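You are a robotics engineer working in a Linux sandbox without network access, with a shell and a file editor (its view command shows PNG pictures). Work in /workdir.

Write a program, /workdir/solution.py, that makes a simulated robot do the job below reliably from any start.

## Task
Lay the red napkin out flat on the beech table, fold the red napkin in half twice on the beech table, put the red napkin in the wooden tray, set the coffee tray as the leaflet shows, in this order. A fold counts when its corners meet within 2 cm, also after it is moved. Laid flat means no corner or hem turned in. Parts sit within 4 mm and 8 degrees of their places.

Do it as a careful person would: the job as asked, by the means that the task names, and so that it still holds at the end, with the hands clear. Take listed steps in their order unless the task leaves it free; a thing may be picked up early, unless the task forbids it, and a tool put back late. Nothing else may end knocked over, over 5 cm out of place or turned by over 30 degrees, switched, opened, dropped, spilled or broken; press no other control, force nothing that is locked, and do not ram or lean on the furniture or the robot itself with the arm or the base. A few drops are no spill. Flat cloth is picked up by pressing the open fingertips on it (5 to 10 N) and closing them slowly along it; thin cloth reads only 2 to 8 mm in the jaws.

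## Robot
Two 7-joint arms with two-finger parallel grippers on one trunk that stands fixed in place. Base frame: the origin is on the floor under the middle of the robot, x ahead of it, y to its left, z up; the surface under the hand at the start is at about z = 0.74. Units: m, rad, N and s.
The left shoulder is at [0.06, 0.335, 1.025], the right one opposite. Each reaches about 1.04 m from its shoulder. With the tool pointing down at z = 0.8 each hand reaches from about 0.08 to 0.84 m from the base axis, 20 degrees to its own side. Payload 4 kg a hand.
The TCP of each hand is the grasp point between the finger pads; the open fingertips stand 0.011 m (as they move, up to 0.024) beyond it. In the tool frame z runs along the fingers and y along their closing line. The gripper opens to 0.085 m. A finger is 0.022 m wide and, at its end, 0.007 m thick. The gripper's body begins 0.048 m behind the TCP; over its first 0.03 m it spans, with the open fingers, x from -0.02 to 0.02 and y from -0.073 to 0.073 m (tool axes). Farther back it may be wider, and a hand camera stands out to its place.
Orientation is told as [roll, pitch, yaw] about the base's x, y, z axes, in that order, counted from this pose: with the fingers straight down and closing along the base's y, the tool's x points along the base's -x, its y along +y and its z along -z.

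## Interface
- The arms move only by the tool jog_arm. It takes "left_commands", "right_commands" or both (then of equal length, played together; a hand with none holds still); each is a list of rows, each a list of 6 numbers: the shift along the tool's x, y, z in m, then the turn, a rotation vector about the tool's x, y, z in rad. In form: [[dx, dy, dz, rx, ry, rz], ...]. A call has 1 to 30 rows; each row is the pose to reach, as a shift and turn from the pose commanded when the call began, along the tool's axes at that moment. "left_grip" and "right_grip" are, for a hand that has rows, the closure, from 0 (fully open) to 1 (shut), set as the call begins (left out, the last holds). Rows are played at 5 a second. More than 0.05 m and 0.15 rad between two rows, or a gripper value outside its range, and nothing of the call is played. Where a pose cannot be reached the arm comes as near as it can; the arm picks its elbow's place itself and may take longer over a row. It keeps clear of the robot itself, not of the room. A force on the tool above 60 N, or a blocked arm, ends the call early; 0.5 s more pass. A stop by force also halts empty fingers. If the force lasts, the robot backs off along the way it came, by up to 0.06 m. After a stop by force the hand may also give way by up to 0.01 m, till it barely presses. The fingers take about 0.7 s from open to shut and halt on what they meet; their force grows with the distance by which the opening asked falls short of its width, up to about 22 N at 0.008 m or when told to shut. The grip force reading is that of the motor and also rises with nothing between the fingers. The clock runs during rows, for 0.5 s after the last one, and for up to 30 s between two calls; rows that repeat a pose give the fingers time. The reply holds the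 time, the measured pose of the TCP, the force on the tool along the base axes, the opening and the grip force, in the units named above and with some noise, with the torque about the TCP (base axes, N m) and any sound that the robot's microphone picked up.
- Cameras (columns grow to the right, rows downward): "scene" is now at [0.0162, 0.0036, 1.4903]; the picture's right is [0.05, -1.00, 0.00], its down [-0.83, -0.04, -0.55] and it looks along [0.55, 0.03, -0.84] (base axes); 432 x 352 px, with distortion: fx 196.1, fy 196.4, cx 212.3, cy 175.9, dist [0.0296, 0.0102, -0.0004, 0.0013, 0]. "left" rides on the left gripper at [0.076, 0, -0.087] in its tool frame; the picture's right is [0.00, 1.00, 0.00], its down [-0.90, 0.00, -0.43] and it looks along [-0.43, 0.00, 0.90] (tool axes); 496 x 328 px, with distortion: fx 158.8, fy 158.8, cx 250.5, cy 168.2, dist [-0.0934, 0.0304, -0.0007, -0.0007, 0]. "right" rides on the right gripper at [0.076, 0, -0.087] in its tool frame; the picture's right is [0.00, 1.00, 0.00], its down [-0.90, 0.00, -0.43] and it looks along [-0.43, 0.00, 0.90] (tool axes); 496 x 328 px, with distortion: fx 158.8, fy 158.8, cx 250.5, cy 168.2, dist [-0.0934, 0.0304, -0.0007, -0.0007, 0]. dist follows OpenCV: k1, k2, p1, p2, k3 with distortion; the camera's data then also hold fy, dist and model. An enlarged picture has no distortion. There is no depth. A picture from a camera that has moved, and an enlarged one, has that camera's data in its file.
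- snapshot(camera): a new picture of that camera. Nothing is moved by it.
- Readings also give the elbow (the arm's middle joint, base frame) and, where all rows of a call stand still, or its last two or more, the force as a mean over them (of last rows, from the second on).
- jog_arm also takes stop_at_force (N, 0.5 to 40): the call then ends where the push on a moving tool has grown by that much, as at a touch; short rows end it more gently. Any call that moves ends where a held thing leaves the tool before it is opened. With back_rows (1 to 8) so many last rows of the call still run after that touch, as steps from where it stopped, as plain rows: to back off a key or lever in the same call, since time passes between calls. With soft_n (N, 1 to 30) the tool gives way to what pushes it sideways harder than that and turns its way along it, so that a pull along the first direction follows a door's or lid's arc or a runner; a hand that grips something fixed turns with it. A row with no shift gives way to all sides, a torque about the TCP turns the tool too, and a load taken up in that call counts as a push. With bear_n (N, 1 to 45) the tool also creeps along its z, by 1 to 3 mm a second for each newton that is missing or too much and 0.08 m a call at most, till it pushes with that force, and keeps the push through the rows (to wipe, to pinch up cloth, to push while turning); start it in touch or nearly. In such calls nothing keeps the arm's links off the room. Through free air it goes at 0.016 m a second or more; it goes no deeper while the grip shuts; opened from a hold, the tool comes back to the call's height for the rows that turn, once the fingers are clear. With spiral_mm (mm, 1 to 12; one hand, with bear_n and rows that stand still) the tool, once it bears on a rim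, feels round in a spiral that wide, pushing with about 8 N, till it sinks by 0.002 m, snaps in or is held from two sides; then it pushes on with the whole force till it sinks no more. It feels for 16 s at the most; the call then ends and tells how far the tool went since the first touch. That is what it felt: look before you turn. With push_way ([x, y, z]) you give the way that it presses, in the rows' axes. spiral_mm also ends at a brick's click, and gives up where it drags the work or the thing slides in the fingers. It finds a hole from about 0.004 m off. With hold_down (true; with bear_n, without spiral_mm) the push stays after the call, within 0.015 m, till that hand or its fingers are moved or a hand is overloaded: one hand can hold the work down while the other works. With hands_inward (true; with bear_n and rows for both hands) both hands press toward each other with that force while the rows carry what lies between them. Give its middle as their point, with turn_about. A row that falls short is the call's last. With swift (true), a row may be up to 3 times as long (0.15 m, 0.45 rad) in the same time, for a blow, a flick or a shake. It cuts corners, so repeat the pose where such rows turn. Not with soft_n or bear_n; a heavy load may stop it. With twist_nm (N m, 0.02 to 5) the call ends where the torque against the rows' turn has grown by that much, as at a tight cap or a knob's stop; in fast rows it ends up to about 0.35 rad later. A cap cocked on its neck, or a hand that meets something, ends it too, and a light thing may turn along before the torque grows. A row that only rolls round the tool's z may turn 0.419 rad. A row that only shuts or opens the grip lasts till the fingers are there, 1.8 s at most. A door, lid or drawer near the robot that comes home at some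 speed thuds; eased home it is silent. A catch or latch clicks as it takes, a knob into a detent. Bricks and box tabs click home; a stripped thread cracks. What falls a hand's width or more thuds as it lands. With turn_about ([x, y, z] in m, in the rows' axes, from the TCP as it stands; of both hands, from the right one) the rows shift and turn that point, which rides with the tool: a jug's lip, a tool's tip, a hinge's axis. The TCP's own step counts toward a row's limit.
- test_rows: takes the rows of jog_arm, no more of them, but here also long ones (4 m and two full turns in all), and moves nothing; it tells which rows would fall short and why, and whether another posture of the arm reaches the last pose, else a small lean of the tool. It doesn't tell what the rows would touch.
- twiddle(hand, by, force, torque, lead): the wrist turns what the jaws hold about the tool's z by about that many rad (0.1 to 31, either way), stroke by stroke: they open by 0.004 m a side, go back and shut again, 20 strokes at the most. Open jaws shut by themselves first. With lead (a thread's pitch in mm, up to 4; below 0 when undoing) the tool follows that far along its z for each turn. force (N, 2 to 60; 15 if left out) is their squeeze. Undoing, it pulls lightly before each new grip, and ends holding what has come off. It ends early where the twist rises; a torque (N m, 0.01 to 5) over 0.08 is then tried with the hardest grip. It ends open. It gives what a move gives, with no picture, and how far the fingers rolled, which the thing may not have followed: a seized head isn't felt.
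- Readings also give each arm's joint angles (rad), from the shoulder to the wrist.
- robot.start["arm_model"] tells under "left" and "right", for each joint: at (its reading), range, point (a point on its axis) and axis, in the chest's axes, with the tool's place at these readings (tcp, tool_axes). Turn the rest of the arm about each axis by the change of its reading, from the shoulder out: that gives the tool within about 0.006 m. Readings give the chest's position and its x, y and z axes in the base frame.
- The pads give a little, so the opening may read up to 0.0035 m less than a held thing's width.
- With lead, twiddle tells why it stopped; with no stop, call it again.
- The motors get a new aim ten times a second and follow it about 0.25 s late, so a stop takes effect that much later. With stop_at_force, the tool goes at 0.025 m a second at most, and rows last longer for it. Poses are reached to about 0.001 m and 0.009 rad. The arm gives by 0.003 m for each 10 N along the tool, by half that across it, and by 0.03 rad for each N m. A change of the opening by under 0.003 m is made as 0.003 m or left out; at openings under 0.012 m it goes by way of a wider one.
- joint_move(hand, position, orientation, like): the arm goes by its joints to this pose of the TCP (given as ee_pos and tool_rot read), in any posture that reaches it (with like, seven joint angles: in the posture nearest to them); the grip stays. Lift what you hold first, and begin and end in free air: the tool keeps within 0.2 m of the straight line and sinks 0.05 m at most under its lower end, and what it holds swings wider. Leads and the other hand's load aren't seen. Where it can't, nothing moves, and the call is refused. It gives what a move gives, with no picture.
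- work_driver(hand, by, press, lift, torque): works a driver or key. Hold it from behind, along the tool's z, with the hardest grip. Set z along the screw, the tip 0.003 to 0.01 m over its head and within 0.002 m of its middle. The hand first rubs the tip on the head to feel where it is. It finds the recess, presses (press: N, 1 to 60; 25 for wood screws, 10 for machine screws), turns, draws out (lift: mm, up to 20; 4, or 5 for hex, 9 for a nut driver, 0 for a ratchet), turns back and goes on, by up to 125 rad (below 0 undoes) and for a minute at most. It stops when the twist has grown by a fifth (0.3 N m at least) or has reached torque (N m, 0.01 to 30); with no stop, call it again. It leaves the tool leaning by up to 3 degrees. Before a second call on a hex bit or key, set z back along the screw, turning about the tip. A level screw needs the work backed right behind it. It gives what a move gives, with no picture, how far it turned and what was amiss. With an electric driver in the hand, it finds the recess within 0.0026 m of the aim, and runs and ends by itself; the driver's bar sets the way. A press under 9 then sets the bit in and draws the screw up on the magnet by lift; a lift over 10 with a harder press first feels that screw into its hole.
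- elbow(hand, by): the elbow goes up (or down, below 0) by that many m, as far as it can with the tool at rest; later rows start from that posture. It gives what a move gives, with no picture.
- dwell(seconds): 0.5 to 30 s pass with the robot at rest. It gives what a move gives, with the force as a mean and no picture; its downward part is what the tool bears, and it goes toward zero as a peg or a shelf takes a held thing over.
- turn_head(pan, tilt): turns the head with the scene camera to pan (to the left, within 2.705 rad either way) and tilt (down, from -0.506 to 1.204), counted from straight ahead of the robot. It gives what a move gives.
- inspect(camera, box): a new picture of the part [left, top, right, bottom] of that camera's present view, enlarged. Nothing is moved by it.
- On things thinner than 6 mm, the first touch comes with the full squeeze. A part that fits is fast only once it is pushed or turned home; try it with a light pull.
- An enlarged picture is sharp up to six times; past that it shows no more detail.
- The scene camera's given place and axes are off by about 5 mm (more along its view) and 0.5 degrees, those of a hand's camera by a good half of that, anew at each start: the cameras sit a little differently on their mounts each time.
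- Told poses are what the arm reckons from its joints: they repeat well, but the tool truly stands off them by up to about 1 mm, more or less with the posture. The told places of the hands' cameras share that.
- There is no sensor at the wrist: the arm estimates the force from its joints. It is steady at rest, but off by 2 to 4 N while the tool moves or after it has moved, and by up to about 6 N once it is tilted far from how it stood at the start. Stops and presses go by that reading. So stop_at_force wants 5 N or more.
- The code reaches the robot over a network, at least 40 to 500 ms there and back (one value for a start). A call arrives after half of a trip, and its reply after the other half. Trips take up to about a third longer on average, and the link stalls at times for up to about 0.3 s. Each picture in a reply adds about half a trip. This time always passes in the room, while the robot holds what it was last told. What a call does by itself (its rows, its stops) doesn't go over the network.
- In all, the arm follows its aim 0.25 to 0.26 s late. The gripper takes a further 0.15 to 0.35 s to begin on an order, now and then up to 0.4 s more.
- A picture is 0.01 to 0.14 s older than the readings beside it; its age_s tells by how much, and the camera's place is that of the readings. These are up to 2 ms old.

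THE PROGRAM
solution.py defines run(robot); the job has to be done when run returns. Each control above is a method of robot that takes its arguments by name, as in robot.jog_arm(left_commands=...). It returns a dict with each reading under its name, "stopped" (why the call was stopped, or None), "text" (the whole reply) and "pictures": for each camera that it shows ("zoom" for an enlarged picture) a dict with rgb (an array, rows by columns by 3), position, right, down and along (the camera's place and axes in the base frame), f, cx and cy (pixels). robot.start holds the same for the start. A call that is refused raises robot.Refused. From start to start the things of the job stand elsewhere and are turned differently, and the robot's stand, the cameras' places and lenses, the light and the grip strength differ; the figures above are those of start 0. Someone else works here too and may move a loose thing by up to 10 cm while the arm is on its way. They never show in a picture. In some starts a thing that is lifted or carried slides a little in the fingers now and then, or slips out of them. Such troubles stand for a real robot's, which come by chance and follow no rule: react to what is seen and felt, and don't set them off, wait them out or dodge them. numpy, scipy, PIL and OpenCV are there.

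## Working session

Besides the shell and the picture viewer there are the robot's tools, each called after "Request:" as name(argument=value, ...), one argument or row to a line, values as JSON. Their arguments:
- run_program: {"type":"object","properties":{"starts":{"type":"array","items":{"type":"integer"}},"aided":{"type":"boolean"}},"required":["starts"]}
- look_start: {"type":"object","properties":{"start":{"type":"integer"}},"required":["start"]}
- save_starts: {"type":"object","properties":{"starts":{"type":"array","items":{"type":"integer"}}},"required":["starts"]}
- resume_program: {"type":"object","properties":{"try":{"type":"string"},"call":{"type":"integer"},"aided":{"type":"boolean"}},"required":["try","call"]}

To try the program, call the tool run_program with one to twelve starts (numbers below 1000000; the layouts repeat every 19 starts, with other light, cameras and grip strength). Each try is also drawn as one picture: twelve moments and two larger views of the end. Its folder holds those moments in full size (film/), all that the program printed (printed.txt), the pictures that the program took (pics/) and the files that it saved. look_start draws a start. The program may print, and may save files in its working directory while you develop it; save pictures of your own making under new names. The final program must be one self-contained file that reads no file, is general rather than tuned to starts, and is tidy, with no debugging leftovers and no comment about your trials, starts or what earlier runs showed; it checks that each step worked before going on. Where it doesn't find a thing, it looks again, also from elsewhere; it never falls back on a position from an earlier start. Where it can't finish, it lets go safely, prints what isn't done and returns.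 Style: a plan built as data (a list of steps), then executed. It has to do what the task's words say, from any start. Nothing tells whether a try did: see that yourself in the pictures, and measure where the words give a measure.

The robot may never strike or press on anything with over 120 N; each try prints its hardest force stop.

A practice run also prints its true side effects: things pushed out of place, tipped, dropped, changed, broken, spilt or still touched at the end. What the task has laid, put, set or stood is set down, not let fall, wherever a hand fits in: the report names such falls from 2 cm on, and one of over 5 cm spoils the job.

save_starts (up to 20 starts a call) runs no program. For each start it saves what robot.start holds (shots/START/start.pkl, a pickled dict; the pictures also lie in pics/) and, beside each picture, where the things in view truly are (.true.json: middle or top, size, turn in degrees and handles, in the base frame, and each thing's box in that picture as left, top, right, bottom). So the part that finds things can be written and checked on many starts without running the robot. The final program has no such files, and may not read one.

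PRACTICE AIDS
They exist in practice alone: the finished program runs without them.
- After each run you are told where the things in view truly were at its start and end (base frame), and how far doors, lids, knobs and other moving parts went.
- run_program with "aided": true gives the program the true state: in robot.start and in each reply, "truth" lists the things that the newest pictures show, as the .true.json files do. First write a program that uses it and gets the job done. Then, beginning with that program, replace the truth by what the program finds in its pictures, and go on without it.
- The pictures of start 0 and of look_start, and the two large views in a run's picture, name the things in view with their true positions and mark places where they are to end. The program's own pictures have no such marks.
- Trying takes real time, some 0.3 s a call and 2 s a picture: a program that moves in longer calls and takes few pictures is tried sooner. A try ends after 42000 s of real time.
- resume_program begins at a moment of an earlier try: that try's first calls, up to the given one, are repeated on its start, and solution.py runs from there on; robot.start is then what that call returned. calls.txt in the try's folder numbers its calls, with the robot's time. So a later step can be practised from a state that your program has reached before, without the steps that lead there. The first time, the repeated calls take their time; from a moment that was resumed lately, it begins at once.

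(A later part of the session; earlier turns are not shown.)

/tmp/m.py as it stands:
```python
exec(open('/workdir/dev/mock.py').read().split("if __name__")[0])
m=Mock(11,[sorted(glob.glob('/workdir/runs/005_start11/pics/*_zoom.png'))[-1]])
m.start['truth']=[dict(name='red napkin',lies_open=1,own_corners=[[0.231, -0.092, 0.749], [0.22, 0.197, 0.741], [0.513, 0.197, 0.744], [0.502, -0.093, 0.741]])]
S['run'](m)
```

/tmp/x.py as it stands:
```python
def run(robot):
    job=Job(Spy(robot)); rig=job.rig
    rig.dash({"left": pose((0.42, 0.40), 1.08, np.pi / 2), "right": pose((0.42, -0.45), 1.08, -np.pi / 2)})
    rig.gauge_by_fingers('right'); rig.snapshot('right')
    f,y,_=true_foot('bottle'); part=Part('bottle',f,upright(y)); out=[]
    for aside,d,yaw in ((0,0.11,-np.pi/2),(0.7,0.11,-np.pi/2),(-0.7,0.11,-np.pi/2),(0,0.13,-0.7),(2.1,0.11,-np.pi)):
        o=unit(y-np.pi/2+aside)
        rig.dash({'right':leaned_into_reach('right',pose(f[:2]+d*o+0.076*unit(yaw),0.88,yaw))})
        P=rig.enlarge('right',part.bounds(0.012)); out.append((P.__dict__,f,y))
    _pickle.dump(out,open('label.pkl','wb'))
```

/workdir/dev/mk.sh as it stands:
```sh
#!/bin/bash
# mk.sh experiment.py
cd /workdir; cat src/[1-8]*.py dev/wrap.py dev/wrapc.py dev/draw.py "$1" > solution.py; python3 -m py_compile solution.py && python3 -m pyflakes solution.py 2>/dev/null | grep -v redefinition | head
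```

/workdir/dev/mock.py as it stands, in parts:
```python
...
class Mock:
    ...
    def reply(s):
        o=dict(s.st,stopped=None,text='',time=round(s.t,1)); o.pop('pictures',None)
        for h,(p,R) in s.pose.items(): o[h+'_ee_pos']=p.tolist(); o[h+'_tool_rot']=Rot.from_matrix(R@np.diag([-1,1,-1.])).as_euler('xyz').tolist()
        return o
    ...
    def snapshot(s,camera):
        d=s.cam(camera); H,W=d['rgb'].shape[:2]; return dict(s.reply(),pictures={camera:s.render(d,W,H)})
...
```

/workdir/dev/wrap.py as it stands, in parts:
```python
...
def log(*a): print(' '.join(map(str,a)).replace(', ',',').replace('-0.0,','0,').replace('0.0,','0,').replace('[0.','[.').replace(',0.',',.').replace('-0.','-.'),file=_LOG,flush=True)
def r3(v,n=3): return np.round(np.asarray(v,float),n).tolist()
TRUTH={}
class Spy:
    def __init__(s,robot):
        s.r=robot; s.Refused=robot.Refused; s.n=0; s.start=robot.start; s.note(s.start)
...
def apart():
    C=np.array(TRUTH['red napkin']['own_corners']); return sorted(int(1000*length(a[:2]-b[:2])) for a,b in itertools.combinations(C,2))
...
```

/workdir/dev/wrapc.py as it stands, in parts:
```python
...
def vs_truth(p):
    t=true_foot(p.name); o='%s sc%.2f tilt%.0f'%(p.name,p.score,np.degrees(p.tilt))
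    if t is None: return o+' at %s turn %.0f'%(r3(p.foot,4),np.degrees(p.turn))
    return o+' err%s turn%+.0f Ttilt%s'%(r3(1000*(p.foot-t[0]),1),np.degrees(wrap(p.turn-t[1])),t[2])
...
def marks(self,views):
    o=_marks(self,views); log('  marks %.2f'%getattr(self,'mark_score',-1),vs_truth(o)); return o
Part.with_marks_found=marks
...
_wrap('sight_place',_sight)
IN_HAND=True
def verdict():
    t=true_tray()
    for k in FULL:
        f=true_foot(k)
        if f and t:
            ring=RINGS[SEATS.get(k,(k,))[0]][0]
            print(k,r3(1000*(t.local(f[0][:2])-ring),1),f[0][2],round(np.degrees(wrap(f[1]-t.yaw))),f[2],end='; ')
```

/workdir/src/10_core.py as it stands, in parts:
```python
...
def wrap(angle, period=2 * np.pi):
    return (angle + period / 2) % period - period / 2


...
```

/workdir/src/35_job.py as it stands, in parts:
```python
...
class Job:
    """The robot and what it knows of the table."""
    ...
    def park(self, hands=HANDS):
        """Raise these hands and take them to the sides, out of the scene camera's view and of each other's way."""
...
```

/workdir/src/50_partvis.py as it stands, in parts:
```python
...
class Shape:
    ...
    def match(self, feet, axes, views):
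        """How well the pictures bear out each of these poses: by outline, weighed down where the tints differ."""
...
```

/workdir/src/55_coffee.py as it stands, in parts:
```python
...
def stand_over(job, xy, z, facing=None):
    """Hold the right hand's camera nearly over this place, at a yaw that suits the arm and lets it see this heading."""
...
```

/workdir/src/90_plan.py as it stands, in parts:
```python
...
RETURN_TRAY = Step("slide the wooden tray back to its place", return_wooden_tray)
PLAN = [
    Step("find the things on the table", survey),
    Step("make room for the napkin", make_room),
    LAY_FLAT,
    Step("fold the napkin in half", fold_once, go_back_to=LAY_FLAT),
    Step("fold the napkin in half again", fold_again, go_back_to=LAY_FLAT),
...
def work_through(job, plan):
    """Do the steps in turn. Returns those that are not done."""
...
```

```bash
cd /workdir; cat src/50_partvis.py
```

```text
# ---------------------------------------------------------------- seeing the coffee things

FLOOR_Z = 0.744          # of the copper tray and of the crockery tray


def ramp(value, low, high):
    return np.clip((value - low) / (high - low), 0, 1)


def ring_of_points(radius, z, count):
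    """Points round a level circle about the origin, and the circle's direction at each."""
    angles = np.linspace(0, 2 * np.pi, count, endpoint=False)
    return at_height(radius * unit(angles).T, z), at_height(unit(angles + np.pi / 2).T, 0.0)


def line_of_points(first, last, count=8):
    return np.linspace(first, last, count), np.tile(direction(np.subtract(last, first)), (count, 1))


def joined(curves):
    return tuple(np.concatenate(part) for part in zip(*curves))


class View:
    """A picture prepared for matching: which way its edges run, whatever their contrast, and its tints."""

    def __init__(self, picture, blur=1.0):
        self.picture = picture
        image = cv2.GaussianBlur(np.log(picture.rgb.astype(np.float32) + 20), (0, 0), blur)
        down, right = np.gradient(image, axis=(0, 1))
        xx, yy, xy = (cv2.GaussianBlur((a * b).sum(axis=2), (0, 0), blur)
                      for a, b in ((right, right), (down, down), (right, down)))
        strength = 0.7 * (xx + yy) + 0.5 * cv2.GaussianBlur(xx + yy, (0, 0), 2.5 * blur) + (0.008 / blur) ** 2
        self.edges = (np.dstack([yy - xx, -2 * xy]) / strength[..., None]).astype(np.float32)
        rgb = cv2.GaussianBlur(picture.rgb.astype(np.float32), (0, 0), 0.7) + 4
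        red, yellow = np.log(rgb[..., 0] / rgb[..., 1]), np.log(rgb[..., 1] / rgb[..., 2])
        self.tints = {"white": ramp(np.abs(red) + np.abs(yellow), 0.42, 0.26) * ramp(rgb[..., 1], 50, 90),
                      "pink": ramp(np.abs(yellow), 0.25, 0.12) * ramp(red, -0.2, -0.08),
                      "brass": ramp(yellow, 0.45, 0.7) * ramp(red, 0.05, 0.2),
                      "lemon": ramp(yellow, 0.2, 0.45) * ramp(np.abs(red), 0.2, 0.12)}

    def edge_support(self, points, tangents):
        """For each point, up to about 1 if an edge runs through it along its tangent."""
        pixels = self.picture.project(points)
        x, y = np.moveaxis(self.picture.project(points + 0.001 * tangents) - pixels, -1, 0)
        edges = sample(self.edges, pixels)
        agreement = (edges[..., 0] * (x * x - y * y) + edges[..., 1] * 2 * x * y) / (x * x + y * y + 1e-9)
        return agreement * self.picture.holds(pixels)

    def blank(self, points):
        """Forget the edges of something known that lies within these points."""
        hull = cv2.convexHull(np.round(self.picture.project(points)).astype(np.int32))
        cv2.fillConvexPoly(self.edges, hull, (0, 0))

    def tint(self, name, points):
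        pixels = self.picture.project(points)
        return sample(self.tints[name], pixels) * self.picture.holds(pixels)


class Shape:
    """A round part, measured from the middle of its foot."""

    def __init__(self, radius, height, circles, tints=(), wall=None, marks=(), mark_tint=None, marks_face=(0, 0, 1),
                 period=None, least=0.6):
        self.radius, self.height, self.wall, self.period, self.least = radius, height, wall, period, least
        self.circles = joined(ring_of_points(r, z, count) for r, z, count in circles)
        self.tints = [(name, ring_of_points(r, z, 10)[0]) for name, r, z in tints]
        self.marks = joined(line_of_points(*mark) for mark in marks)
        self.mark_tint, self.marks_face = mark_tint, marks_face

    def side_lines(self, eyes):
        """The wall's two outlines as seen from these places."""
        (r0, z0), (r1, z1) = self.wall
        heights = np.linspace(z0, z1, 8)
        radii = np.interp(heights, (z0, z1), (r0, r1))
        radius_at_eye = r0 + (r1 - r0) * (eyes[:, 2] - z0) / (z1 - z0)
        aside = np.arccos(np.clip(radius_at_eye / (length(eyes[:, :2]) + 1e-6), -1, 1))
        curves = []
        for sense in (1, -1):
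            outward = unit(np.arctan2(eyes[:, 1], eyes[:, 0]) + sense * aside).T[:, None]
            points = at_height(outward * radii[:, None], heights)
            curves.append((points, np.broadcast_to((points[:, -1:] - points[:, :1]) / (z1 - z0), points.shape)))
        return curves

    def match(self, feet, axes, views):
        """How well the pictures bear out each of these poses: by outline, weighed down where the tints differ."""
        total = 0
        for view in views:
            curves = [tuple(np.broadcast_to(part, (len(feet), *part.shape)) for part in self.circles)]
            if self.wall:
                curves += self.side_lines(((view.picture.position - feet)[:, None] @ axes)[:, 0])
            points, tangents = (np.concatenate(part, axis=1) @ np.swapaxes(axes, -1, -2) for part in zip(*curves))
            score = view.edge_support(feet[:, None] + points, tangents).mean(axis=1)
            for name, probes in self.tints:
                share = view.tint(name, feet[:, None] + probes @ np.swapaxes(axes, -1, -2)).mean(axis=1)
                score = score * ramp(share, -0.1, 0.5)
            total = total + score / len(views)
        return total


SQUARE = ((1, 1), (-1, 1), (-1, -1), (1, -1), (1, 1))
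SWEET = [(0.0095 * x, 0.0095 * y, 0.016) for x, y in SQUARE]
LABEL = [(0.0074 * x, -0.0153, 0.031 + 0.003 * z) for x, z in SQUARE]
SHAPES = {
    "saucer": Shape(0.046, 0.020, [(0.0458, 0.0195, 40), (0.0444, 0.0198, 30), (0.0432, 0.019, 30), (0.020, 0.008, 16)],
                    [("white", 0.032, 0.011), ("white", 0.010, 0.006)]),
    "cup": Shape(0.0285, 0.055, [(0.0285, 0.055, 40), (0.026, 0.055, 30)], [("white", 0.018, 0.055)],
                 marks=[((0.033, y, 0.046), (0.042, y, 0.044)) for y in (0.003, -0.003)],
                 mark_tint=("white", (0.034, 0, 0.046), (0.043, 0, 0.044)), period=2 * np.pi),
    "tumbler": Shape(0.025, 0.072, [(0.024, 0.071, 40), (0.021, 0.001, 20)], wall=((0.0215, 0.008), (0.0245, 0.066)),
                     least=0.42),
    "dish": Shape(0.027, 0.027, [(0.0269, 0.027, 32), (0.0247, 0.027, 24)],
                  [("brass", 0.022, 0.026), ("pink", 0.005, 0.016)],
                  marks=itertools.pairwise(SWEET), period=np.pi / 2),
    "lid": Shape(0.0275, 0.046, [(0.027, 0.0066, 40), (0.0064, 0.040, 12)],
                 [("brass", 0.020, 0.018), ("brass", 0.010, 0.026)]),
    "bottle": Shape(0.015, 0.080, [(0.015, 0.052, 24), (0.0076, 0.0775, 24)], [("lemon", 0.012, 0.056)],
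                    wall=((0.015, 0.012), (0.015, 0.048)), marks=itertools.pairwise(LABEL),
                    mark_tint=("white", (-0.0065, -0.0153, 0.031), (0.0065, -0.0153, 0.031)), marks_face=(0, -1, 0),
                    period=2 * np.pi),
}


class Part:
    """Where one of the coffee things is: the middle of its foot, and its axes as a matrix's columns."""

    def __init__(self, name, foot, axes, score=0.0):
        self.name, self.shape = name, SHAPES[name]
        self.foot, self.axes, self.score = np.array(foot, float), axes, score

    @property
    def turn(self):
        return heading(self.axes[:, 0])

    @property
    def tilt(self):
        return float(np.arccos(min(self.axes[2, 2], 1.0)))

    def place(self, local):
        return self.foot + np.asarray(local) @ self.axes.T

    def bounds(self, margin):
        """Points that a picture has to hold to show the part with this margin."""
        return self.place(np.concatenate([ring_of_points(self.shape.radius + margin, z, 12)[0]
                                          for z in (0.0, self.shape.height)]))

    def best_of(self, twists, views, pivot=None):
        """The part after the best matching of these shifts and turns about the pivot, or about its top."""
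        turns = Rotation.from_rotvec(twists[:, 3:]).as_matrix()
        pivot = self.place((0, 0, 0.9 * self.shape.height)) if pivot is None else pivot
        feet, axes = pivot + twists[:, :3] + turns @ (self.foot - pivot), turns @ self.axes
        scores = self.shape.match(feet, axes, views)
        best = np.argmax(scores)
        return Part(self.name, feet[best], axes[best], float(scores[best]))

    def fitted(self, views, reach, free=2):
        """The pose near this one that matches best. Its first so many of x, y, z and two tilts may change."""
        scale = np.array([1, 1, 1, 25, 25, 0]) * np.eye(6)
        part = self.best_of(lattice(scale[:2] * 0.001, round(reach / 0.001)), views)
        for step in (0.001, 0.0005, 0.00025):
            for _ in range(12):
                before, part = part.score, part.best_of(lattice(scale[:free] * step, 1), views)
                if part.score < before + 1e-4:
                    break
        return part

    def with_marks_found(self, views):
        """The part turned about its axis to where its marks show best, or None if they do not show."""
        shape = self.shape
        angles = np.radians(np.arange(-180, 180)) * shape.period / (2 * np.pi)
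        axes = self.axes @ Rotation.from_rotvec(angles[:, None] * [0, 0, 1]).as_matrix()
        points, tangents = (part @ np.swapaxes(axes, -1, -2) for part in shape.marks)
        total = 0
        for view in views:
            facing = axes @ shape.marks_face @ direction(view.picture.position - self.foot) > 0.25
            scores = view.edge_support(self.foot + points, tangents).mean(axis=1) * facing
            if shape.mark_tint:
                name, first, last = shape.mark_tint
                probes = self.foot + line_of_points(first, last)[0] @ np.swapaxes(axes, -1, -2)
                scores = scores * ramp(view.tint(name, probes).mean(axis=1), 0, 0.5)
            total = total + ndimage.gaussian_filter1d(scores, 2, mode="wrap")
        return Part(self.name, self.foot, axes[np.argmax(total)], self.score) if total.max() > 0.25 else None


def upright(turn):
    return Rotation.from_rotvec((0, 0, turn)).as_matrix()


def parts_in(view, feet, names):
    """Those of these parts that stand at any of these places. The plainest are found first and then left out."""
    found = {}
    for name in sorted(names, key=("saucer", "dish", "cup", "lid", "bottle", "tumbler").index):
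        scores = SHAPES[name].match(feet, np.eye(3)[None], [view])
        part = Part(name, feet[np.argmax(scores)], np.eye(3)).fitted([view], 0.002)
        if part.score > SHAPES[name].least:
            found[name] = part
            view.blank(part.bounds(0.002))
    return found


# For each part that stands on the copper tray: the middle of its ring, in the tray's axes, and the inner radius.
RINGS = {"saucer": ((-0.064, 0.0), 0.027), "tumbler": ((0.042, 0.036), 0.022),
         "dish": ((0.086, -0.024), 0.021), "bottle": ((0.016, -0.044), 0.016)}
TRAY_RIM = joined(line_of_points((sense * x0, sense * y0, FLOOR_Z), (sense * x1, sense * y1, FLOOR_Z), 9)
                  for sense in (1, -1) for inset in (0.001, 0.005)
                  for x0, y0, x1, y1 in ((-0.09, 0.075 - inset, 0.09, 0.075 - inset),
                                         (0.125 - inset, -0.04, 0.125 - inset, 0.04)))


def ring_in(picture, xy, radius, reach):
    """The middle of the ring near this place, found by its dark inner wall, or None."""
    step, margin = 0.0005, radius + 0.004
    view = TopView(picture, xy - margin - reach, xy + margin + reach, step, FLOOR_Z)
    dark = cv2.morphologyEx(np.log(view.rgb[..., :2].sum(axis=2)), cv2.MORPH_BLACKHAT, np.ones((9, 9), np.uint8))
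    half = int(margin / step)
    off = np.hypot(*np.mgrid[-half:half + 1, -half:half + 1]) * step - radius
    line, beside = (np.exp(-(off / width) ** 2) for width in (0.0008, 0.002))
    kernel = (line / line.sum() - beside / beside.sum()).astype(np.float32)
    response = cv2.matchTemplate(dark / (dark + 0.05) * view.seen, kernel, cv2.TM_CCORR)
    _, score, _, pixel = cv2.minMaxLoc(cv2.resize(response, None, fx=4, fy=4, interpolation=cv2.INTER_CUBIC))
    return view.place((np.array(pixel) + 0.5) / 4 - 0.5 + half) if score > 0.085 else None


def tray_in(view, tray, reach):
    """The pose within this reach of the copper tray's known one at which its rim shows best, and how well."""
    best = np.array([*tray.centre, tray.yaw])
    for step, count in ((0.004, round(reach / 0.004)), (0.002, 2), (0.0007, 2)):
        shifts = lattice(np.eye(2) * step, count)
        options = []
        for yaw in best[2] + 10 * step * np.arange(-min(count, 8), min(count, 8) + 1):
            points, tangents = (part @ upright(yaw).T for part in TRAY_RIM)
            scores = view.edge_support(at_height(best[:2] + shifts, 0.0)[:, None] + points, tangents).mean(axis=1)
            options.append((scores.max(), *(best[:2] + shifts[np.argmax(scores)]), yaw))
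        score, *best = max(options)
    return Box(best[:2], best[2], tray.size), score
```

```bash
cd /workdir; cat src/55_coffee.py; cat dev/m.py | head -80
```

```text
# ---------------------------------------------------------------- finding the coffee things

PART_TRAYS = ("crockery tray", "coffee tray")
SEATS = {"cup": ("saucer", 0.005), "lid": ("dish", 0.0215)}   # what these stand on, and how high above its foot

# The radii and heights of upright cylinders that cover each part, however it is turned.
HULLS = {"saucer": [(0.046, 0.020)], "cup": [(0.0285, 0.055), (0.046, 0.050)], "tumbler": [(0.025, 0.072)],
         "dish": [(0.027, 0.027)], "lid": [(0.0275, 0.018), (0.018, 0.028), (0.007, 0.046)],
         "bottle": [(0.015, 0.060), (0.008, 0.080)]}
CUP_HANDLE = (0.037, 0.0, 0.050)


def hand_points(gap):
    """Points on the outside of the fingers, the hand's body and its camera, in the tool's axes."""
    finger = ((0, 0), (0.008, 0), (0.008, 0.015), (0.011, 0.03), (0.022, 0.04), (0.031, 0.05), (0.033, 0.075))
    return np.array([(x, sense * (gap / 2 + out), fingertip(gap) - back)
                     for out, back in finger for sense in (1, -1) for x in (-0.012, 0, 0.012)]
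                    + [(x, sense * y, z) for x in (-0.02, 0, 0.02) for sense in (1, -1)
                       for y, z in ((0.053 + gap / 5, -0.043), (0.07, -0.06), (0.07, -0.09))]
                    + [(x, y, -0.065) for x in (-0.03, 0.03, 0.065, 0.10) for y in (-0.025, 0, 0.025)]
                    + [(x, y, z) for x in (-0.045, 0.045) for y in (-0.045, 0.045) for z in (-0.12, -0.2)])


def obstacles(job, name):
    """Cylinders that cover the other parts, as rows of x, y, top and radius."""
    return [(*part.place((0, 0, height)), radius)
            for part in job.parts.values() if part.name != name for radius, height in HULLS[part.name]]


def strain(job, tool, outline, posts):
    """How ill a pose suits the right arm: not at all if it is within reach and the outline clears these cylinders."""
    reach = wrist_reach("right", tool)
    points = tool[:3] + outline @ axes_of(tool).T
    xy, z = points[:, :2], points[:, 2]
    things = job.room.things
    room = np.min([things["leaflet"].outside_by(xy) + 0.3 * (z - TABLE_Z) - 0.01]
                  + [np.maximum(np.abs(things[tray].outside_by(xy)), z - FLOOR_Z) for tray in PART_TRAYS]
                  + [np.maximum(length(xy - (x, y)) - radius, z - top) for x, y, top, radius in posts])
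    beyond = max(WRIST_NEAREST + 0.005 - reach, reach - 0.68, 0.28 - length(wrist_of(tool)[:2]), 0)
    return (beyond / 0.015) ** 2 + (max(0.015 - room, 0) / 0.012) ** 2 + 3 * (not yaw_allowed("right", tool))


def stand_over(job, xy, z, facing=None):
    """Hold the right hand's camera nearly over this place, at a yaw that suits the arm and lets it see this heading."""
    rig = job.rig
    now = rig.aim["right"]

    def cost(tool):
        near_leaflet = job.room.things["leaflet"].outside_by(hand_discs(tool)[:2]).min()
        blind = facing is not None and abs(wrap(tool[5] - facing)) > 1.5
        return (50 * max(wrist_reach("right", tool) - 0.66, 0) + 3 * (not yaw_allowed("right", tool)) + blind
                + 30 * max(0.03 - near_leaflet, 0) + 0.1 * abs(tool[5] - now[5]))

    tool = min((pose(xy + 0.05 * unit(yaw), z, yaw) for yaw in np.radians(np.arange(-300, 1, 30))), key=cost)
    rig.dash({"right": [shifted(now, max(0.90 - now[2], 0)), leaned_into_reach("right", tool)]}, {"right": FULL_GAP})


def floor_under(job, name, xy):
    """The height of a part's foot if it stands here."""
    base, rise = SEATS.get(name, (None, 0))
    if base in job.parts and length(job.parts[base].foot[:2] - xy) < 0.015:
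        return job.parts[base].foot[2] + rise
    on_tray = min(job.room.things[tray].outside_by(xy) for tray in PART_TRAYS) < 0.005
    return FLOOR_Z if on_tray else TABLE_Z


def look_over(job, xy):
    """Note where the parts that are not yet set stand about this place. Returns those that show."""
    stand_over(job, xy, 0.98)
    view = View(job.rig.snapshot("right"), 0.8)
    for name in job.parts_set:
        view.blank(job.parts[name].bounds(0.002))
    feet = at_height(xy + lattice(np.eye(2) * 0.003, 60), FLOOR_Z)
    found = parts_in(view, feet, set(SHAPES) - set(job.parts_set))
    for name, part in found.items():
        part.axes = upright(job.parts[name].turn if name in job.parts else job.room.things["crockery tray"].yaw)
    job.parts.update(found)
    return found


def close_view(job, part, margin=0.015):
    return View(job.rig.enlarge("right", part.bounds(margin)), 1.2)


def look_closely(job, rough):
    """The part's exact pose, from two pictures taken near where it is thought to be, or None."""
    rig, name = job.rig, rough.name
    stand_over(job, rough.foot[:2], 0.91)
    views = [close_view(job, rough, 0.025)]
    rig.dash({"right": shifted(rig.aim["right"], xy=-0.07 * unit(rig.aim["right"][5]))})
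    views.append(close_view(job, rough, 0.025))
    foot = at_height(rough.foot[:2], floor_under(job, name, rough.foot[:2]))
    part = Part(name, foot, upright(rough.turn)).fitted(views, 0.012)
    leaning = part.fitted(views, 0.001, free=5)
    if leaning.tilt > np.radians(5) and leaning.score > part.score + 0.03:
        part = leaning
    if part.score < part.shape.least:
        return None
    if part.shape.period and name != "bottle":
        part = part.with_marks_found(views) or part
    job.parts[name] = part
    return part


def read_label(job, bottle):
    """The bottle, turned as its label shows when it is looked at from one side after another."""
    for aside in (0.0, np.pi / 2, -np.pi / 2, np.pi):
        facing = bottle.turn + np.pi / 2 + aside
        stand_over(job, bottle.foot[:2] - 0.1 * unit(facing), 0.88, facing)
        views = [close_view(job, bottle)]
        seen = bottle.fitted(views, 0.003).with_marks_found(views)
        if seen:
            job.parts["bottle"] = Part("bottle", bottle.foot, seen.axes, bottle.score)
            return job.parts["bottle"]
    return None


def find_part(job, name):
    """Look for a part on the crockery tray, then where it was last, then all round."""
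    crockery, tray = (job.room.things[tray].centre for tray in PART_TRAYS)
    last = [job.parts[name].foot[:2]] if name in job.parts else []
    around = [centre + (0, aside) for centre in (crockery, tray) for aside in (0.18, -0.18)]
    for xy in (crockery, *last, tray, crockery + (0.12, 0), *around):
        found = look_over(job, xy)
        part = look_closely(job, found[name]) if name in found else None
        if part and name == "bottle":
            part = read_label(job, part)
        if part:
            return part
    raise StepFailed(f"the {name} is not to be seen")


def move_coffee_tray(job, tray):
    """Note a new pose of the copper tray, and so of the parts on it."""
    old, job.room.things["coffee tray"] = job.room.things["coffee tray"], tray
    for part in map(job.parts.get, job.parts_set):
        part.foot[:2], part.axes = tray.place(old.local(part.foot[:2])), upright(tray.yaw - old.yaw) @ part.axes


def track_coffee_tray(job):
    """Bring the copper tray's place up to date if its rim shows elsewhere. Tells whether it shows at all."""
    things = job.room.things
    tray, score = tray_in(View(job.rig.snapshot("right"), 0.8), things["coffee tray"], 0.11)
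    if score > 0.55 and length(tray.corners() - things["coffee tray"].corners()).max() > 0.012:
        move_coffee_tray(job, tray)
    return score > 0.55


def rings_in(picture, tray):
    """The rings that show, each as its place on the tray and its pixel."""
    found = [(local, ring_in(picture, tray.place(local), radius, 0.014)) for local, radius in RINGS.values()]
    return [(local, picture.project(at_height(xy, FLOOR_Z))) for local, xy in found if xy is not None]


def gauge_camera(job):
    """See the copper tray's rings from three sides. That tells where the tray is and how the right camera sits."""
    rig, things = job.rig, job.room.things
    job.park()
    for _ in range(4):
        sightings = []
        for yaw in (-np.pi / 2, -np.pi, -0.3):
            rig.dash({"right": pose(things["coffee tray"].centre + 0.04 * unit(yaw), 0.93, yaw)})
            track_coffee_tray(job)
            tray = things["coffee tray"]
            picture = rig.enlarge("right", at_height(tray.corners(), FLOOR_Z))
            if len(rings_in(picture, tray)) < 3 <= len(rings_in(picture, Box(tray.centre, tray.yaw + np.pi, tray.size))):
                tray.yaw += np.pi
            sightings += [(picture, *ring) for ring in rings_in(picture, tray)]

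        def misfit(guess):
            box = Box(guess[:2], guess[2], tray.size)
            off = [picture.corrected(guess[3:]).project(at_height(box.place(local), FLOOR_Z)) - pixel
                   for picture, local, pixel in sightings]
            return np.concatenate([np.ravel(off) / 0.4, guess[3:6] / 0.003, guess[6:] / 0.005])

        if len(sightings) >= 7:
            fit = least_squares(misfit, [*tray.centre, tray.yaw, *np.zeros(6)], x_scale=0.001, loss="soft_l1", f_scale=2)
            scatter = np.percentile(np.abs(fit.fun[:-6]), 75)
            if scatter < 5:
                things["coffee tray"] = Box(fit.x[:2], fit.x[2], tray.size)
                rig.camera_error["right"] += fit.x[3:]
                if scatter < 2.3 and length(fit.x[3:6]) < 0.005:
                    return
    raise StepFailed("the rings on the coffee tray are not to be seen")


# ---------------------------------------------------------------- setting the coffee tray

# For each part: its width in the jaws, the opening to come with, the radius and the height of the point to take it
# by, how far the tool leans outward there, and into how many ways to grip it a full turn is divided.
HOLDS = {"saucer": (0.003, 0.014, 0.0456, 0.0203, 0.56, 48), "cup": (0.057, 0.073, 0.0, 0.040, 0.0, 48),
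         "tumbler": (0.048, 0.064, 0.0, 0.055, 0.0, 10), "dish": (0.054, 0.067, 0.0, 0.022, 0.0, 48),
         "lid": (0.0124, 0.030, 0.0, 0.040, 0.0, 24), "bottle": (0.030, 0.042, 0.0, 0.047, 0.0, 48)}
FINGER_OVERLAP = 0.010   # how far the fingertips go past that point


class Grip:
    """A way to hold a part: the tool's pose in the part's own axes."""

    def __init__(self, name, yaw, pitch):
        self.width, self.opening, radius, height, lean, _ = HOLDS[name]
        self.yaw, self.pitch = yaw, pitch
        straight = axes_of(pose((0, 0), 0, yaw, roll=-lean))
        self.axes = straight @ Rotation.from_rotvec((0, pitch, 0)).as_matrix()
        self.position = (at_height(radius * unit(yaw + np.pi / 2), height)
                         + (FINGER_OVERLAP - fingertip(self.width)) * self.axes[:, 2])
        self.way_out = -straight[:, 2] * (SHAPES[name].height - height + FINGER_OVERLAP + 0.015)

    def tool(self, part, clear=False):
        """The tool's pose on the part, or just clear of it."""
        tool = pose_from(part.place(self.position + clear * self.way_out), part.axes @ self.axes, 0.0)
        middle = middle_yaw("right", wrist_of(tool))
        tool[5] = middle + wrap(tool[5] - middle)
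        return tool

    def held(self, name, tool):
        """The part's pose while the tool holds it."""
        axes = axes_of(tool) @ self.axes.T
        return Part(name, tool[:3] - axes @ self.position, axes)

    def holds(self, gap):
        return gap > max(self.width - 0.008, 0.0007)


def place_of(job, name):
    """The pose that the leaflet gives a part."""
    tray = job.room.things["coffee tray"]
    if name in SEATS:
        base, rise = SEATS[name]
        return Part(name, job.parts[base].place((0, 0, rise)), upright(tray.yaw))
    return Part(name, at_height(tray.place(RINGS[name][0]), FLOOR_Z), upright(tray.yaw))


def choose_grip(job, part, goal):
    """The grip that suits both places best, and how much a plain round part is to be turned from its old lie."""
    _, opening, _, _, lean, ways = HOLDS[part.name]
    yaws, outline = 2 * np.pi * np.arange(ways) / ways, hand_points(opening)
    twists = wrap(yaws[None, :] - yaws[:, None])
    posts = {where: obstacles(job, part.name) + [(*where.place(CUP_HANDLE), 0.009)] * (part.name == "cup")
             for where in (part, goal)}
    options = []
    for pitch in [0.0] if lean else np.linspace(-0.3, 0.3, 7):
        grips = [Grip(part.name, yaw, pitch) for yaw in yaws]
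        here, there = (np.array([strain(job, grip.tool(where), outline, posts[where]) for grip in grips])
                       for where in (part, goal))
        costs = here[:, None] + there + (100 if part.shape.period else 1) * np.abs(twists) + 0.5 * abs(pitch)
        costs += 0.02 * np.abs([grip.tool(part)[5] + 1.0 for grip in grips])[:, None]
        first, last = np.unravel_index(np.argmin(costs), costs.shape)
        options.append((costs[first, last], grips[first], twists[first, last]))
    return min(options, key=lambda option: option[0])[1:]


def pick_up(job, part, grip):
    """Close the jaws on the part, if it is still there. Tells whether they hold it."""
    rig, clear = job.rig, grip.tool(part, clear=True)
    rig.dash({"right": shifted(clear, max(0.90 - clear[2], 0.0))}, {"right": grip.opening})
    rig.move({"right": clear}, speed=0.15, rest=1)
    seen = part.fitted([close_view(job, part)], 0.008)
    if seen.score < 0.6 * part.shape.least or length(seen.foot - part.foot) > 0.004:
        return False
    if rig.move({"right": grip.tool(part)}, speed=0.025, rest=1, stop_at_force=8):
        rig.stay(["right"], gap=max(grip.width - 0.012, 0.0), rows=3)
        if grip.holds(rig.gap("right")) and rig.gap("right") < grip.width + 0.006:
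            return True
        rig.stay(["right"], gap=grip.opening)
    rig.move({"right": clear}, speed=0.08)
    return False


def carry(job, part, grip, places):
    """Carry the part over these tool places, as low as is safe. Tells whether it is still held."""
    rig, start, posts = job.rig, job.rig.aim["right"], obstacles(job, part.name)
    load = Part(part.name, (0, 0, 0), np.eye(3)).bounds(0.016 if part.name == "cup" else 0.0)
    outline = np.concatenate([hand_points(grip.width), (load - grip.position) @ grip.axes])

    def route(z):
        return [shifted(tool, z - tool[2]) for tool in (start, *places)]

    def worst(z):
        return max(strain(job, tool, outline, posts)
                   for first, last in itertools.pairwise(route(z)) for tool in np.linspace(first, last, 12))

    lowest = max(tool[2] for tool in places) + 0.03
    height = min(lowest + np.arange(0, 0.1, 0.01), key=lambda z: worst(z) + z)
    rig.move({"right": route(height)[:1]}, speed=0.08)
    if grip.holds(rig.gap("right")):
        rig.move({"right": route(height)[1:2]}, speed=0.15, spin=0.6, rest=1)
    job.parts[part.name] = grip.held(part.name, rig.aim["right"])
    return grip.holds(rig.gap("right"))


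def sight_place(job, name):
    """Look at the ring or the part that this part is to stand on. Tells whether it is where it was thought."""
    rig, tray, goal = job.rig, job.room.things["coffee tray"], place_of(job, name)
    if name in SEATS:
        base = job.parts[SEATS[name][0]]
        seen = base.fitted([close_view(job, base)], 0.010)
        xy = seen.foot[:2] if seen.score > 0.6 * base.shape.least else None
    else:
        xy = ring_in(rig.enlarge("right", goal.bounds(0.015)), goal.foot[:2], RINGS[name][1], 0.014)
    if xy is None:
        return False
    shift = xy - goal.foot[:2]
    if length(shift) > 0.002:
        move_coffee_tray(job, Box(tray.centre + shift, tray.yaw, tray.size))
    return True


def set_down(job, name, grip, tool):
    """Lower the held part till it stands, with the tool at about this pose, and let go. Tells whether it got there."""
    rig = job.rig
    above = shifted(tool, max(rig.aim["right"][2] - tool[2], 0.03))
    rig.move({"right": [above, shifted(tool, 0.03)]}, speed=0.12, rest=1)
    if rig.move({"right": shifted(tool, 0.005)}, speed=0.025, stop_at_force=6):
        rig.move({"right": shifted(tool, -0.001)}, speed=0.008, rest=1, stop_at_force=6)
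    if rig.aim["right"][2] > tool[2] + 0.003 and grip.holds(rig.gap("right")) and "force" not in (rig.reply["stopped"] or ""):
        rig.move({"right": above}, speed=0.08, rest=1)
        return False
    job.parts[name] = grip.held(name, rig.aim["right"])
    rig.stay(["right"], gap=grip.opening, rows=2)
    clear = grip.tool(job.parts[name], clear=True)
    if not rig.move({"right": clear}, speed=0.06):
        rig.move({"right": clear}, speed=0.06)
    return True


def put_down(job, part, grip, twist):
    """Carry the part to its place and stand it there. Where that fails, stand it back where it was."""
    rig = job.rig

    def goal():
        place = place_of(job, part.name)
        return grip.tool(Part(part.name, place.foot, place.axes @ upright(twist)))

    for _ in range(4):
        if not carry(job, part, grip, [shifted(goal(), xy=0.055 * unit(goal()[5])), goal()]):
            return
        sighted = sight_place(job, part.name)
        if sighted and set_down(job, part.name, grip, goal()):
            return
        rig.move({"right": shifted(rig.aim["right"], 0.06)}, speed=0.12, rest=1)
        if sighted:
            rig.repose("right", shifted(grip.tool(part), 0.16))
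        else:
            track_coffee_tray(job)
    if carry(job, part, grip, [grip.tool(part)]) and not set_down(job, part.name, grip, grip.tool(part)):
        raise StepFailed(f"the {part.name} could not be set down")


def sits_at(part, goal, slack=1.0):
    """Whether a part stands at its place, with room to spare for the camera's error."""
    turn = wrap(part.turn - goal.turn, part.shape.period) if part.shape.period else 0.0
    return (length(part.foot - goal.foot) < 0.0025 * slack and abs(turn) < np.radians(5) * slack
            and part.tilt < np.radians(5) * slack)


def set_part(job, name):
    """Bring one part to its place on the coffee tray, and see that it stands there."""
    part = None
    for attempt in range(6):
        if job.rig.wound_up("right"):
            job.park(["right"])
        part = part or find_part(job, name)
        grip, twist = choose_grip(job, part, place_of(job, name))
        if pick_up(job, part, grip):
            put_down(job, part, grip, twist)
        part = look_closely(job, job.parts[name])
        if part and sits_at(part, place_of(job, name), 1.0 + 0.12 * attempt):
            job.parts_set.append(name)
            return
    raise StepFailed(f"the {name} would not stand at its place")
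import sys; sys.path.insert(0,'/workdir/dev')
import mock,glob,numpy as np
n=int(sys.argv[1]); naps=[sorted(glob.glob(f'/workdir/runs/{a}/pics/*_zoom.png'))[int(b)] for a,b in (x.split(':') for x in sys.argv[2:])]
m=mock.Mock(n,naps); mock.S['TRUTH'].update(m.T); mock.S['run'](m)
```

```bash
cd /workdir; python3 - <<'E'
s=open('dev/wrapc.py').read()
s=s.replace("""log('  marks %.2f'%getattr(self,'mark_score',-1),vs_truth(o)); return o""","""log('  marks',o and vs_truth(o)); return o""")
s=s.replace("IN_HAND=True","IN_HAND=False")
open('dev/wrapc.py','w').write(s)
E
cat > dev/w1.py <<'E'


import builtins as _b
_SHORT={'find the things on the table':'survey','make room for the napkin':'room','lay the napkin out flat':'flat','fold the napkin in half':'fold1','fold the napkin in half again':'fold2','put the napkin in the wooden tray':'tray','slide the wooden tray back to its place':'back'}
def print(*a,**k):
    s=' '.join(map(str,a)); log('PRINT',s)
    m=re.match(r'(\d+) s, done: (.*)',s)
    if m:
        w=_SHORT.get(m[2]); n=TRUTH.get('red napkin')
        if w=='flat': LIMIT[0]=max(LIMIT[0],int(m[1])+130); _b.print('flat',m[1],n and n['lies_open'],end='; ')
        elif w=='fold1': _b.print(w,n and apart()[:2],end='; ')
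        elif w in('fold2','tray'): _b.print(w,m[1],n and apart()[-1],end='; ')
        elif m[2].startswith('take the hands'): _b.print('end',m[1],end='; ')
    else:
        if 'could not' in s: LIMIT[0]=FLAT_LIMIT
        _b.print(s,**{'end':'; ',**k})
FLAT_LIMIT=400
def run(robot):
    job=Job(Spy(robot)); log('START',_time.time()); LIMIT[0]=FLAT_LIMIT
    cut=PLAN.index(RETURN_TRAY)
    try:
        work_through(job,PLAN[:cut])
    except TimeUp: print('time up')
    except Exception: log(_tb.format_exc()); print(_tb.format_exc()[-300:])
    log('MID',_time.time(),job.rig.reply['time'])
    try:
        job.park(); work_through(job,PLAN[cut:])
        stand_over(job,job.room.things['coffee tray'].centre,0.98); job.rig.snapshot('right'); verdict(); job.park()
    except Exception: log(_tb.format_exc()); print(_tb.format_exc()[-300:])
    log('END',_time.time())
E
cat src/90_plan.py dev/w1.py > /tmp/x.py; dev/mk.sh /tmp/x.py; cat dev/mock.py; ls runs | tail -30
```

```text
"""kinematic mock with planar pictures: catches exceptions, row limits and reach faults"""
import sys,os,json,glob,pickle,random,numpy as np,cv2
from scipy.spatial.transform import Rotation as Rot
os.makedirs('/tmp/mock',exist_ok=True); os.chdir('/tmp/mock'); open('log.txt','w').close()
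S={}; exec(compile(open('/workdir/solution.py').read(),'/workdir/solution.py','exec'),S)
def loadp(path):
    p=json.load(open(path[:-4]+'.json')); p['rgb']=cv2.imread(path)[:,:,::-1].copy(); return p
class Refused(Exception): pass
class Mock:
    Refused=Refused
    def __init__(s,n,naps):
        s.start=pickle.load(open(f'/workdir/shots/{n}/start.pkl','rb')); s.st=dict(s.start); s.naps=naps; s.k=0
        s.T={t['name']:t for t in json.load(open(f'/workdir/shots/{n}/pics/000_scene.true.json'))['things']}
        s.v=S['TopView'](S['Picture'](s.start['pictures']['scene']),(0,-0.9),(1,0.9),0.001,0.748)
        s.bg=(s.v.rgb-4).copy(); W=s.T['wooden tray']; s.wm=S['Box'](W['centre'][:2],np.radians(W['yaw']),(0.26,0.26)).outside_by(s.v.xy)<0
        s.sprite=s.bg[s.wm]; s.wood=np.median(s.bg[(s.v.xy[...,0]>0.28)&(s.v.xy[...,0]<0.6)&(abs(s.v.xy[...,1])<0.5)],0)
        s.bg[s.wm]=s.wood; s.bg[(np.linalg.norm(s.v.xy-s.T["red napkin"]["centre"][:2],axis=-1)<0.15)&(s.v.xy[...,0]<0.55)]=s.wood
        s.ws=np.zeros(2); s.hold=False; s.t=0
        s.pose={h:(np.array(s.st[h+'_ee_pos']),S['axes_of'](np.r_[0,0,0,s.st[h+'_tool_rot']])) for h in('left','right')}
    def world(s):
        im=s.bg.copy(); r,c=np.nonzero(s.wm); im[r-int(s.ws[0]*1000),c-int(s.ws[1]*1000)]=s.sprite
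        f=s.naps[s.k%len(s.naps)]; v=S['TopView'](S['Picture'](loadp(f)),(0.2,-0.2),(0.6,0.3)); c=S['Cloth'](v,v.xy[...,0]>0)
        r,q=np.nonzero(c.mask); d=(c.middle-[0.38,0.03])*1000; w=np.median(v.rgb[~c.mask],0)
        im[r+400+int(d[0]),q+600+int(d[1])]=(v.rgb[c.mask]-4)*s.wood/w
        return np.clip(im,0,255).astype(np.uint8)
    def reply(s):
        o=dict(s.st,stopped=None,text='',time=round(s.t,1)); o.pop('pictures',None)
        for h,(p,R) in s.pose.items(): o[h+'_ee_pos']=p.tolist(); o[h+'_tool_rot']=Rot.from_matrix(R@np.diag([-1,1,-1.])).as_euler('xyz').tolist()
        return o
    def jog_arm(s,**k):
        m=3 if k.get('swift') else 1
        assert not(k.get('swift') and 'bear_n' in k)
        for h in('left','right'):
            if h+'_commands' not in k: continue
            rows=np.array(k[h+'_commands']); assert 1<=len(rows)<=30; p,R=s.pose[h]; prev=np.zeros(6)
            for r in rows:
                assert np.linalg.norm(r[:3]-prev[:3])<=0.05*m,(r,prev); assert (Rot.from_rotvec(prev[3:]).inv()*Rot.from_rotvec(r[3:])).magnitude()<=0.15*m,(r,prev); prev=r
                q=p+R@r[:3]; w=q-0.31*(R@Rot.from_rotvec(r[3:]).as_matrix())[:,2]; d=np.linalg.norm(w-[0.06,0.335*S['SIDE'][h],1.025])
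                if not 0.245<d<0.72: print('reach',h,q.round(3),round(d,3))
            if h+'_grip' in k:
                g=0.085*(1-k[h+'_grip']); was=s.st[h+'_finger_gap']; s.hold=h=='left' and g==0 and abs(p[2]-0.780)<0.002
                if g>0.015 and 0<was<0.002 and h=='left': s.k+=1
                s.st[h+'_finger_gap']=max(g,0.006 if s.hold else 0.0015)
            if s.hold and h=='left': s.ws+=(R@rows[-1,:3])[:2]
            s.pose[h]=(p+R@rows[-1,:3],R@Rot.from_rotvec(rows[-1,3:]).as_matrix())
        s.t+=len(rows)/5+0.7; return s.reply()
    def cam(s,c):
        d=dict(s.start['pictures'][c]); d['dist']=None
        if c!='scene':
            p,R=s.pose[c]; d.update(position=p+R@[.076,0,-.087],right=R@[0,1,0],down=R@[-.903,0,-.43],along=R@[-.43,0,.903])
        d['fy']=d['f']; return d
    def render(s,d,W,H):
        u,v=np.meshgrid(np.arange(W),np.arange(H)); ray=((u-d['cx'])/d['f'])[...,None]*d['right']+((v-d['cy'])/d['f'])[...,None]*d['down']+np.array(d['along'])
        X=d['position']+ray*((0.744-d['position'][2])/np.minimum(ray[...,2:],-1e-3))
        d['rgb']=S['sample'](cv2.GaussianBlur(s.world(),(0,0),0.8),s.v.pixel(X[...,:2])); return d
    def snapshot(s,camera):
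        d=s.cam(camera); H,W=d['rgb'].shape[:2]; return dict(s.reply(),pictures={camera:s.render(d,W,H)})
    def inspect(s,camera,box):
        d=s.cam(camera); H,W=d['rgb'].shape[:2]; k=min(W/(box[2]-box[0]),H/(box[3]-box[1]))
        d.update(f=d['f']*k,fy=d['f']*k,cx=(d['cx']-box[0])*k,cy=(d['cy']-box[1])*k)
        return dict(s.reply(),pictures={'zoom':s.render(d,int(k*(box[2]-box[0])),int(k*(box[3]-box[1])))})
    def turn_head(s,**k): return s.reply()
    def dwell(s,**k): return s.reply()
    def joint_move(s,hand,position,orientation,like=None):
        s.pose[hand]=(np.array(position),S['axes_of'](np.r_[0,0,0,orientation])); s.st[hand+'_joint angles']=like; return s.reply()
if __name__=='__main__':
    n=int(sys.argv[1]); naps=[sorted(glob.glob(f'/workdir/runs/{a}/pics/*_zoom.png'))[int(b)] for a,b in (x.split(':') for x in sys.argv[2:])]
    S['run'](Mock(n,naps))
016_start23
016_start25
016_start26
016_start28
016_start30
016_start31
016_start33
016_start34
016_start37
017_start33
018_start33
019_start33
020_start33
021_start33
022_start33
023_start33
024_start33
025_start33
026_start33
027_start33
028_start33
029_start33
030_start33
031_start33
032_start100
032_start102
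032_start105
032_start106
032_start95
032_start97
```

```bash
cd /workdir; ls runs/016_start33/pics | grep zoom.png | wc -l; grep -c LOOK runs/016_start*/log.txt; grep -h "TRUE" runs/016_start33/log.txt | cut -c1-30; (timeout 500 python3 dev/m.py 14 016_start33:0 016_start33:1 016_start33:2 016_start33:3 016_start33:4 016_start33:5 2>&1 | tail -20); grep -c . /tmp/mock/log.txt; grep -E "PLAN|PRINT|Trace|Error" /tmp/mock/log.txt | head -40
```

```text
15
runs/016_start19/log.txt:12
runs/016_start21/log.txt:17
runs/016_start22/log.txt:11
runs/016_start23/log.txt:10
runs/016_start25/log.txt:17
runs/016_start26/log.txt:11
runs/016_start28/log.txt:13
runs/016_start30/log.txt:11
runs/016_start31/log.txt:16
runs/016_start33/log.txt:15
runs/016_start34/log.txt:14
runs/016_start37/log.txt:11
TRUE 01 0.27 0.799 [[.373,-.10
TRUE 02 0.4 0.774 [[.406,-.126
TRUE 03 0.86 0.766 [[.495,-.13
TRUE 04 0.97 0.749 [[.533,-.13
TRUE 05 0.99 0.748 [[.533,-.14
TRUE 06 0.99 0.748 [[.533,-.14
TRUE 07 0.55 0.756 [[.291,-.16
TRUE 08 0.55 0.756 [[.291,-.16
TRUE 09 0.53 0.771 [[.249,-.14
TRUE 10 0.44 0.779 [[.5,-.135,
TRUE 11 0.38 0.785 [[.494,-.02
TRUE 12 0.24 0.786 [[.516,-.07
TRUE 13 0.37 0.779 [[.213,-.01
TRUE 14 0.39 0.775 [[.412,-.12
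TRUE 15 0.34 0.768 [[.429,-.12
                            ~~~^^^^^^^^^^^
  File "/workdir/solution.py", line 2012, in log
    def log(*a): print(' '.join(map(str,a)).replace(', ',',').replace('-0.0,','0,').replace('0.0,','0,').replace('[0.','[.').replace(',0.',',.').replace('-0.','-.'),file=_LOG,flush=True)
                 ~~~~~^^^^^^^^^^^^^^^^^^^^^^^^^^^^^^^^^^^^^^^^^^^^^^^^^^^^^^^^^^^^^^^^^^^^^^^^^^^^^^^^^^^^^^^^^^^^^^^^^^^^^^^^^^^^^^^^^^^^^^^^^^^^^^^^^^^^^^^^^^^^^^^^^^^^^^^^^^^^^^^^^^^^
  File "/workdir/solution.py", line 2218, in print
    s=' '.join(map(str,a)); log('PRINT',s)
                            ~~~^^^^^^^^^^^
  File "/workdir/solution.py", line 2012, in log
    def log(*a): print(' '.join(map(str,a)).replace(', ',',').replace('-0.0,','0,').replace('0.0,','0,').replace('[0.','[.').replace(',0.',',.').replace('-0.','-.'),file=_LOG,flush=True)
                 ~~~~~^^^^^^^^^^^^^^^^^^^^^^^^^^^^^^^^^^^^^^^^^^^^^^^^^^^^^^^^^^^^^^^^^^^^^^^^^^^^^^^^^^^^^^^^^^^^^^^^^^^^^^^^^^^^^^^^^^^^^^^^^^^^^^^^^^^^^^^^^^^^^^^^^^^^^^^^^^^^^^^^^^^^
  File "/workdir/solution.py", line 2218, in print
    s=' '.join(map(str,a)); log('PRINT',s)
                            ~~~^^^^^^^^^^^
  File "/workdir/solution.py", line 2012, in log
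    def log(*a): print(' '.join(map(str,a)).replace(', ',',').replace('-0.0,','0,').replace('0.0,','0,').replace('[0.','[.').replace(',0.',',.').replace('-0.','-.'),file=_LOG,flush=True)
                 ~~~~~^^^^^^^^^^^^^^^^^^^^^^^^^^^^^^^^^^^^^^^^^^^^^^^^^^^^^^^^^^^^^^^^^^^^^^^^^^^^^^^^^^^^^^^^^^^^^^^^^^^^^^^^^^^^^^^^^^^^^^^^^^^^^^^^^^^^^^^^^^^^^^^^^^^^^^^^^^^^^^^^^^^^
  File "/workdir/solution.py", line 2218, in print
    s=' '.join(map(str,a)); log('PRINT',s)
                            ~~~^^^^^^^^^^^
RecursionError: maximum recursion depth exceeded
0
```

```bash
cd /workdir; python3 - <<'E'
s=open('dev/wrap.py').read()
s=s.replace("def log(*a): print(' '.join","import builtins as _b\ndef log(*a): _b.print(' '.join")
open('dev/wrap.py','w').write(s)
E
cat src/90_plan.py dev/w1.py > /tmp/x.py; dev/mk.sh /tmp/x.py;  (timeout 550 python3 dev/m.py 14 016_start33:0 016_start33:1 016_start33:2 016_start33:3 016_start33:4 016_start33:6 2>&1 | tail -20 | cut -c1-300); grep -c . /tmp/mock/log.txt; grep -E "PLAN|PRINT|Trace|Error" /tmp/mock/log.txt | head -40
```

```text
flat 123 0.27; 141 s, could not fold the napkin in half: the first fold is not true; flat 268 0.27; 287 s, could not fold the napkin in half: the first fold is not true; time up; 450 s, could not find the rings on the coffee tray: the rings on the coffee tray are not to be seen; saucer [45.3, 243.3]
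677
PRINT 3 s,done: find the things on the table
PRINT 15 s,done: make room for the napkin
PLAN n 2 by_hem False way 1 turn -1.39 span 0.187 widest 0.335 cost 0.60 cpu 0.5 
PLAN n 2 by_hem True way -1 turn -.54 span 0.138 widest 0.204 cost 1.69 cpu 0.1 
PLAN n 2 by_hem True way 1 turn 0.05 span 0.255 widest 0.263 cost 0.11 cpu 0.1 
PRINT 123 s,done: lay the napkin out flat
PRINT 141 s,could not fold the napkin in half: the first fold is not true
PLAN n 2 by_hem True way -1 turn -.12 span 0.262 widest 0.263 cost 0.47 cpu 0.1 
PLAN n 2 by_hem False way 1 turn -1.39 span 0.198 widest 0.335 cost 0.61 cpu 0.5 
PLAN n 2 by_hem True way -1 turn -.54 span 0.138 widest 0.204 cost 1.69 cpu 0.1 
PLAN n 2 by_hem True way 1 turn 0.05 span 0.255 widest 0.263 cost 0.11 cpu 0.0 
PRINT 268 s,done: lay the napkin out flat
PRINT 287 s,could not fold the napkin in half: the first fold is not true
PLAN n 2 by_hem True way -1 turn -.12 span 0.262 widest 0.263 cost 0.47 cpu 0.0 
PLAN n 2 by_hem False way 1 turn -1.39 span 0.187 widest 0.335 cost 0.60 cpu 0.4 
PLAN n 2 by_hem True way -1 turn -.54 span 0.138 widest 0.204 cost 1.69 cpu 0.1 
PLAN n 2 by_hem True way 1 turn 0.05 span 0.255 widest 0.263 cost 0.11 cpu 0.0 
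PRINT time up
PRINT 425 s,done: slide the wooden tray back to its place
PRINT 450 s,could not find the rings on the coffee tray: the rings on the coffee tray are not to be seen
PRINT saucer [45.3,243.3] 0.744 9 0
PRINT cup [167.6,296.2] 0.744 67 0
PRINT tumbler [-74.1,108.1] 0.744 9 0
PRINT dish [-37.9,184.9] 0.744 9 0
PRINT lid [79.6,202.7] 0.744 9 0
PRINT bottle [88.3,233.1] 0.744 9 0
```

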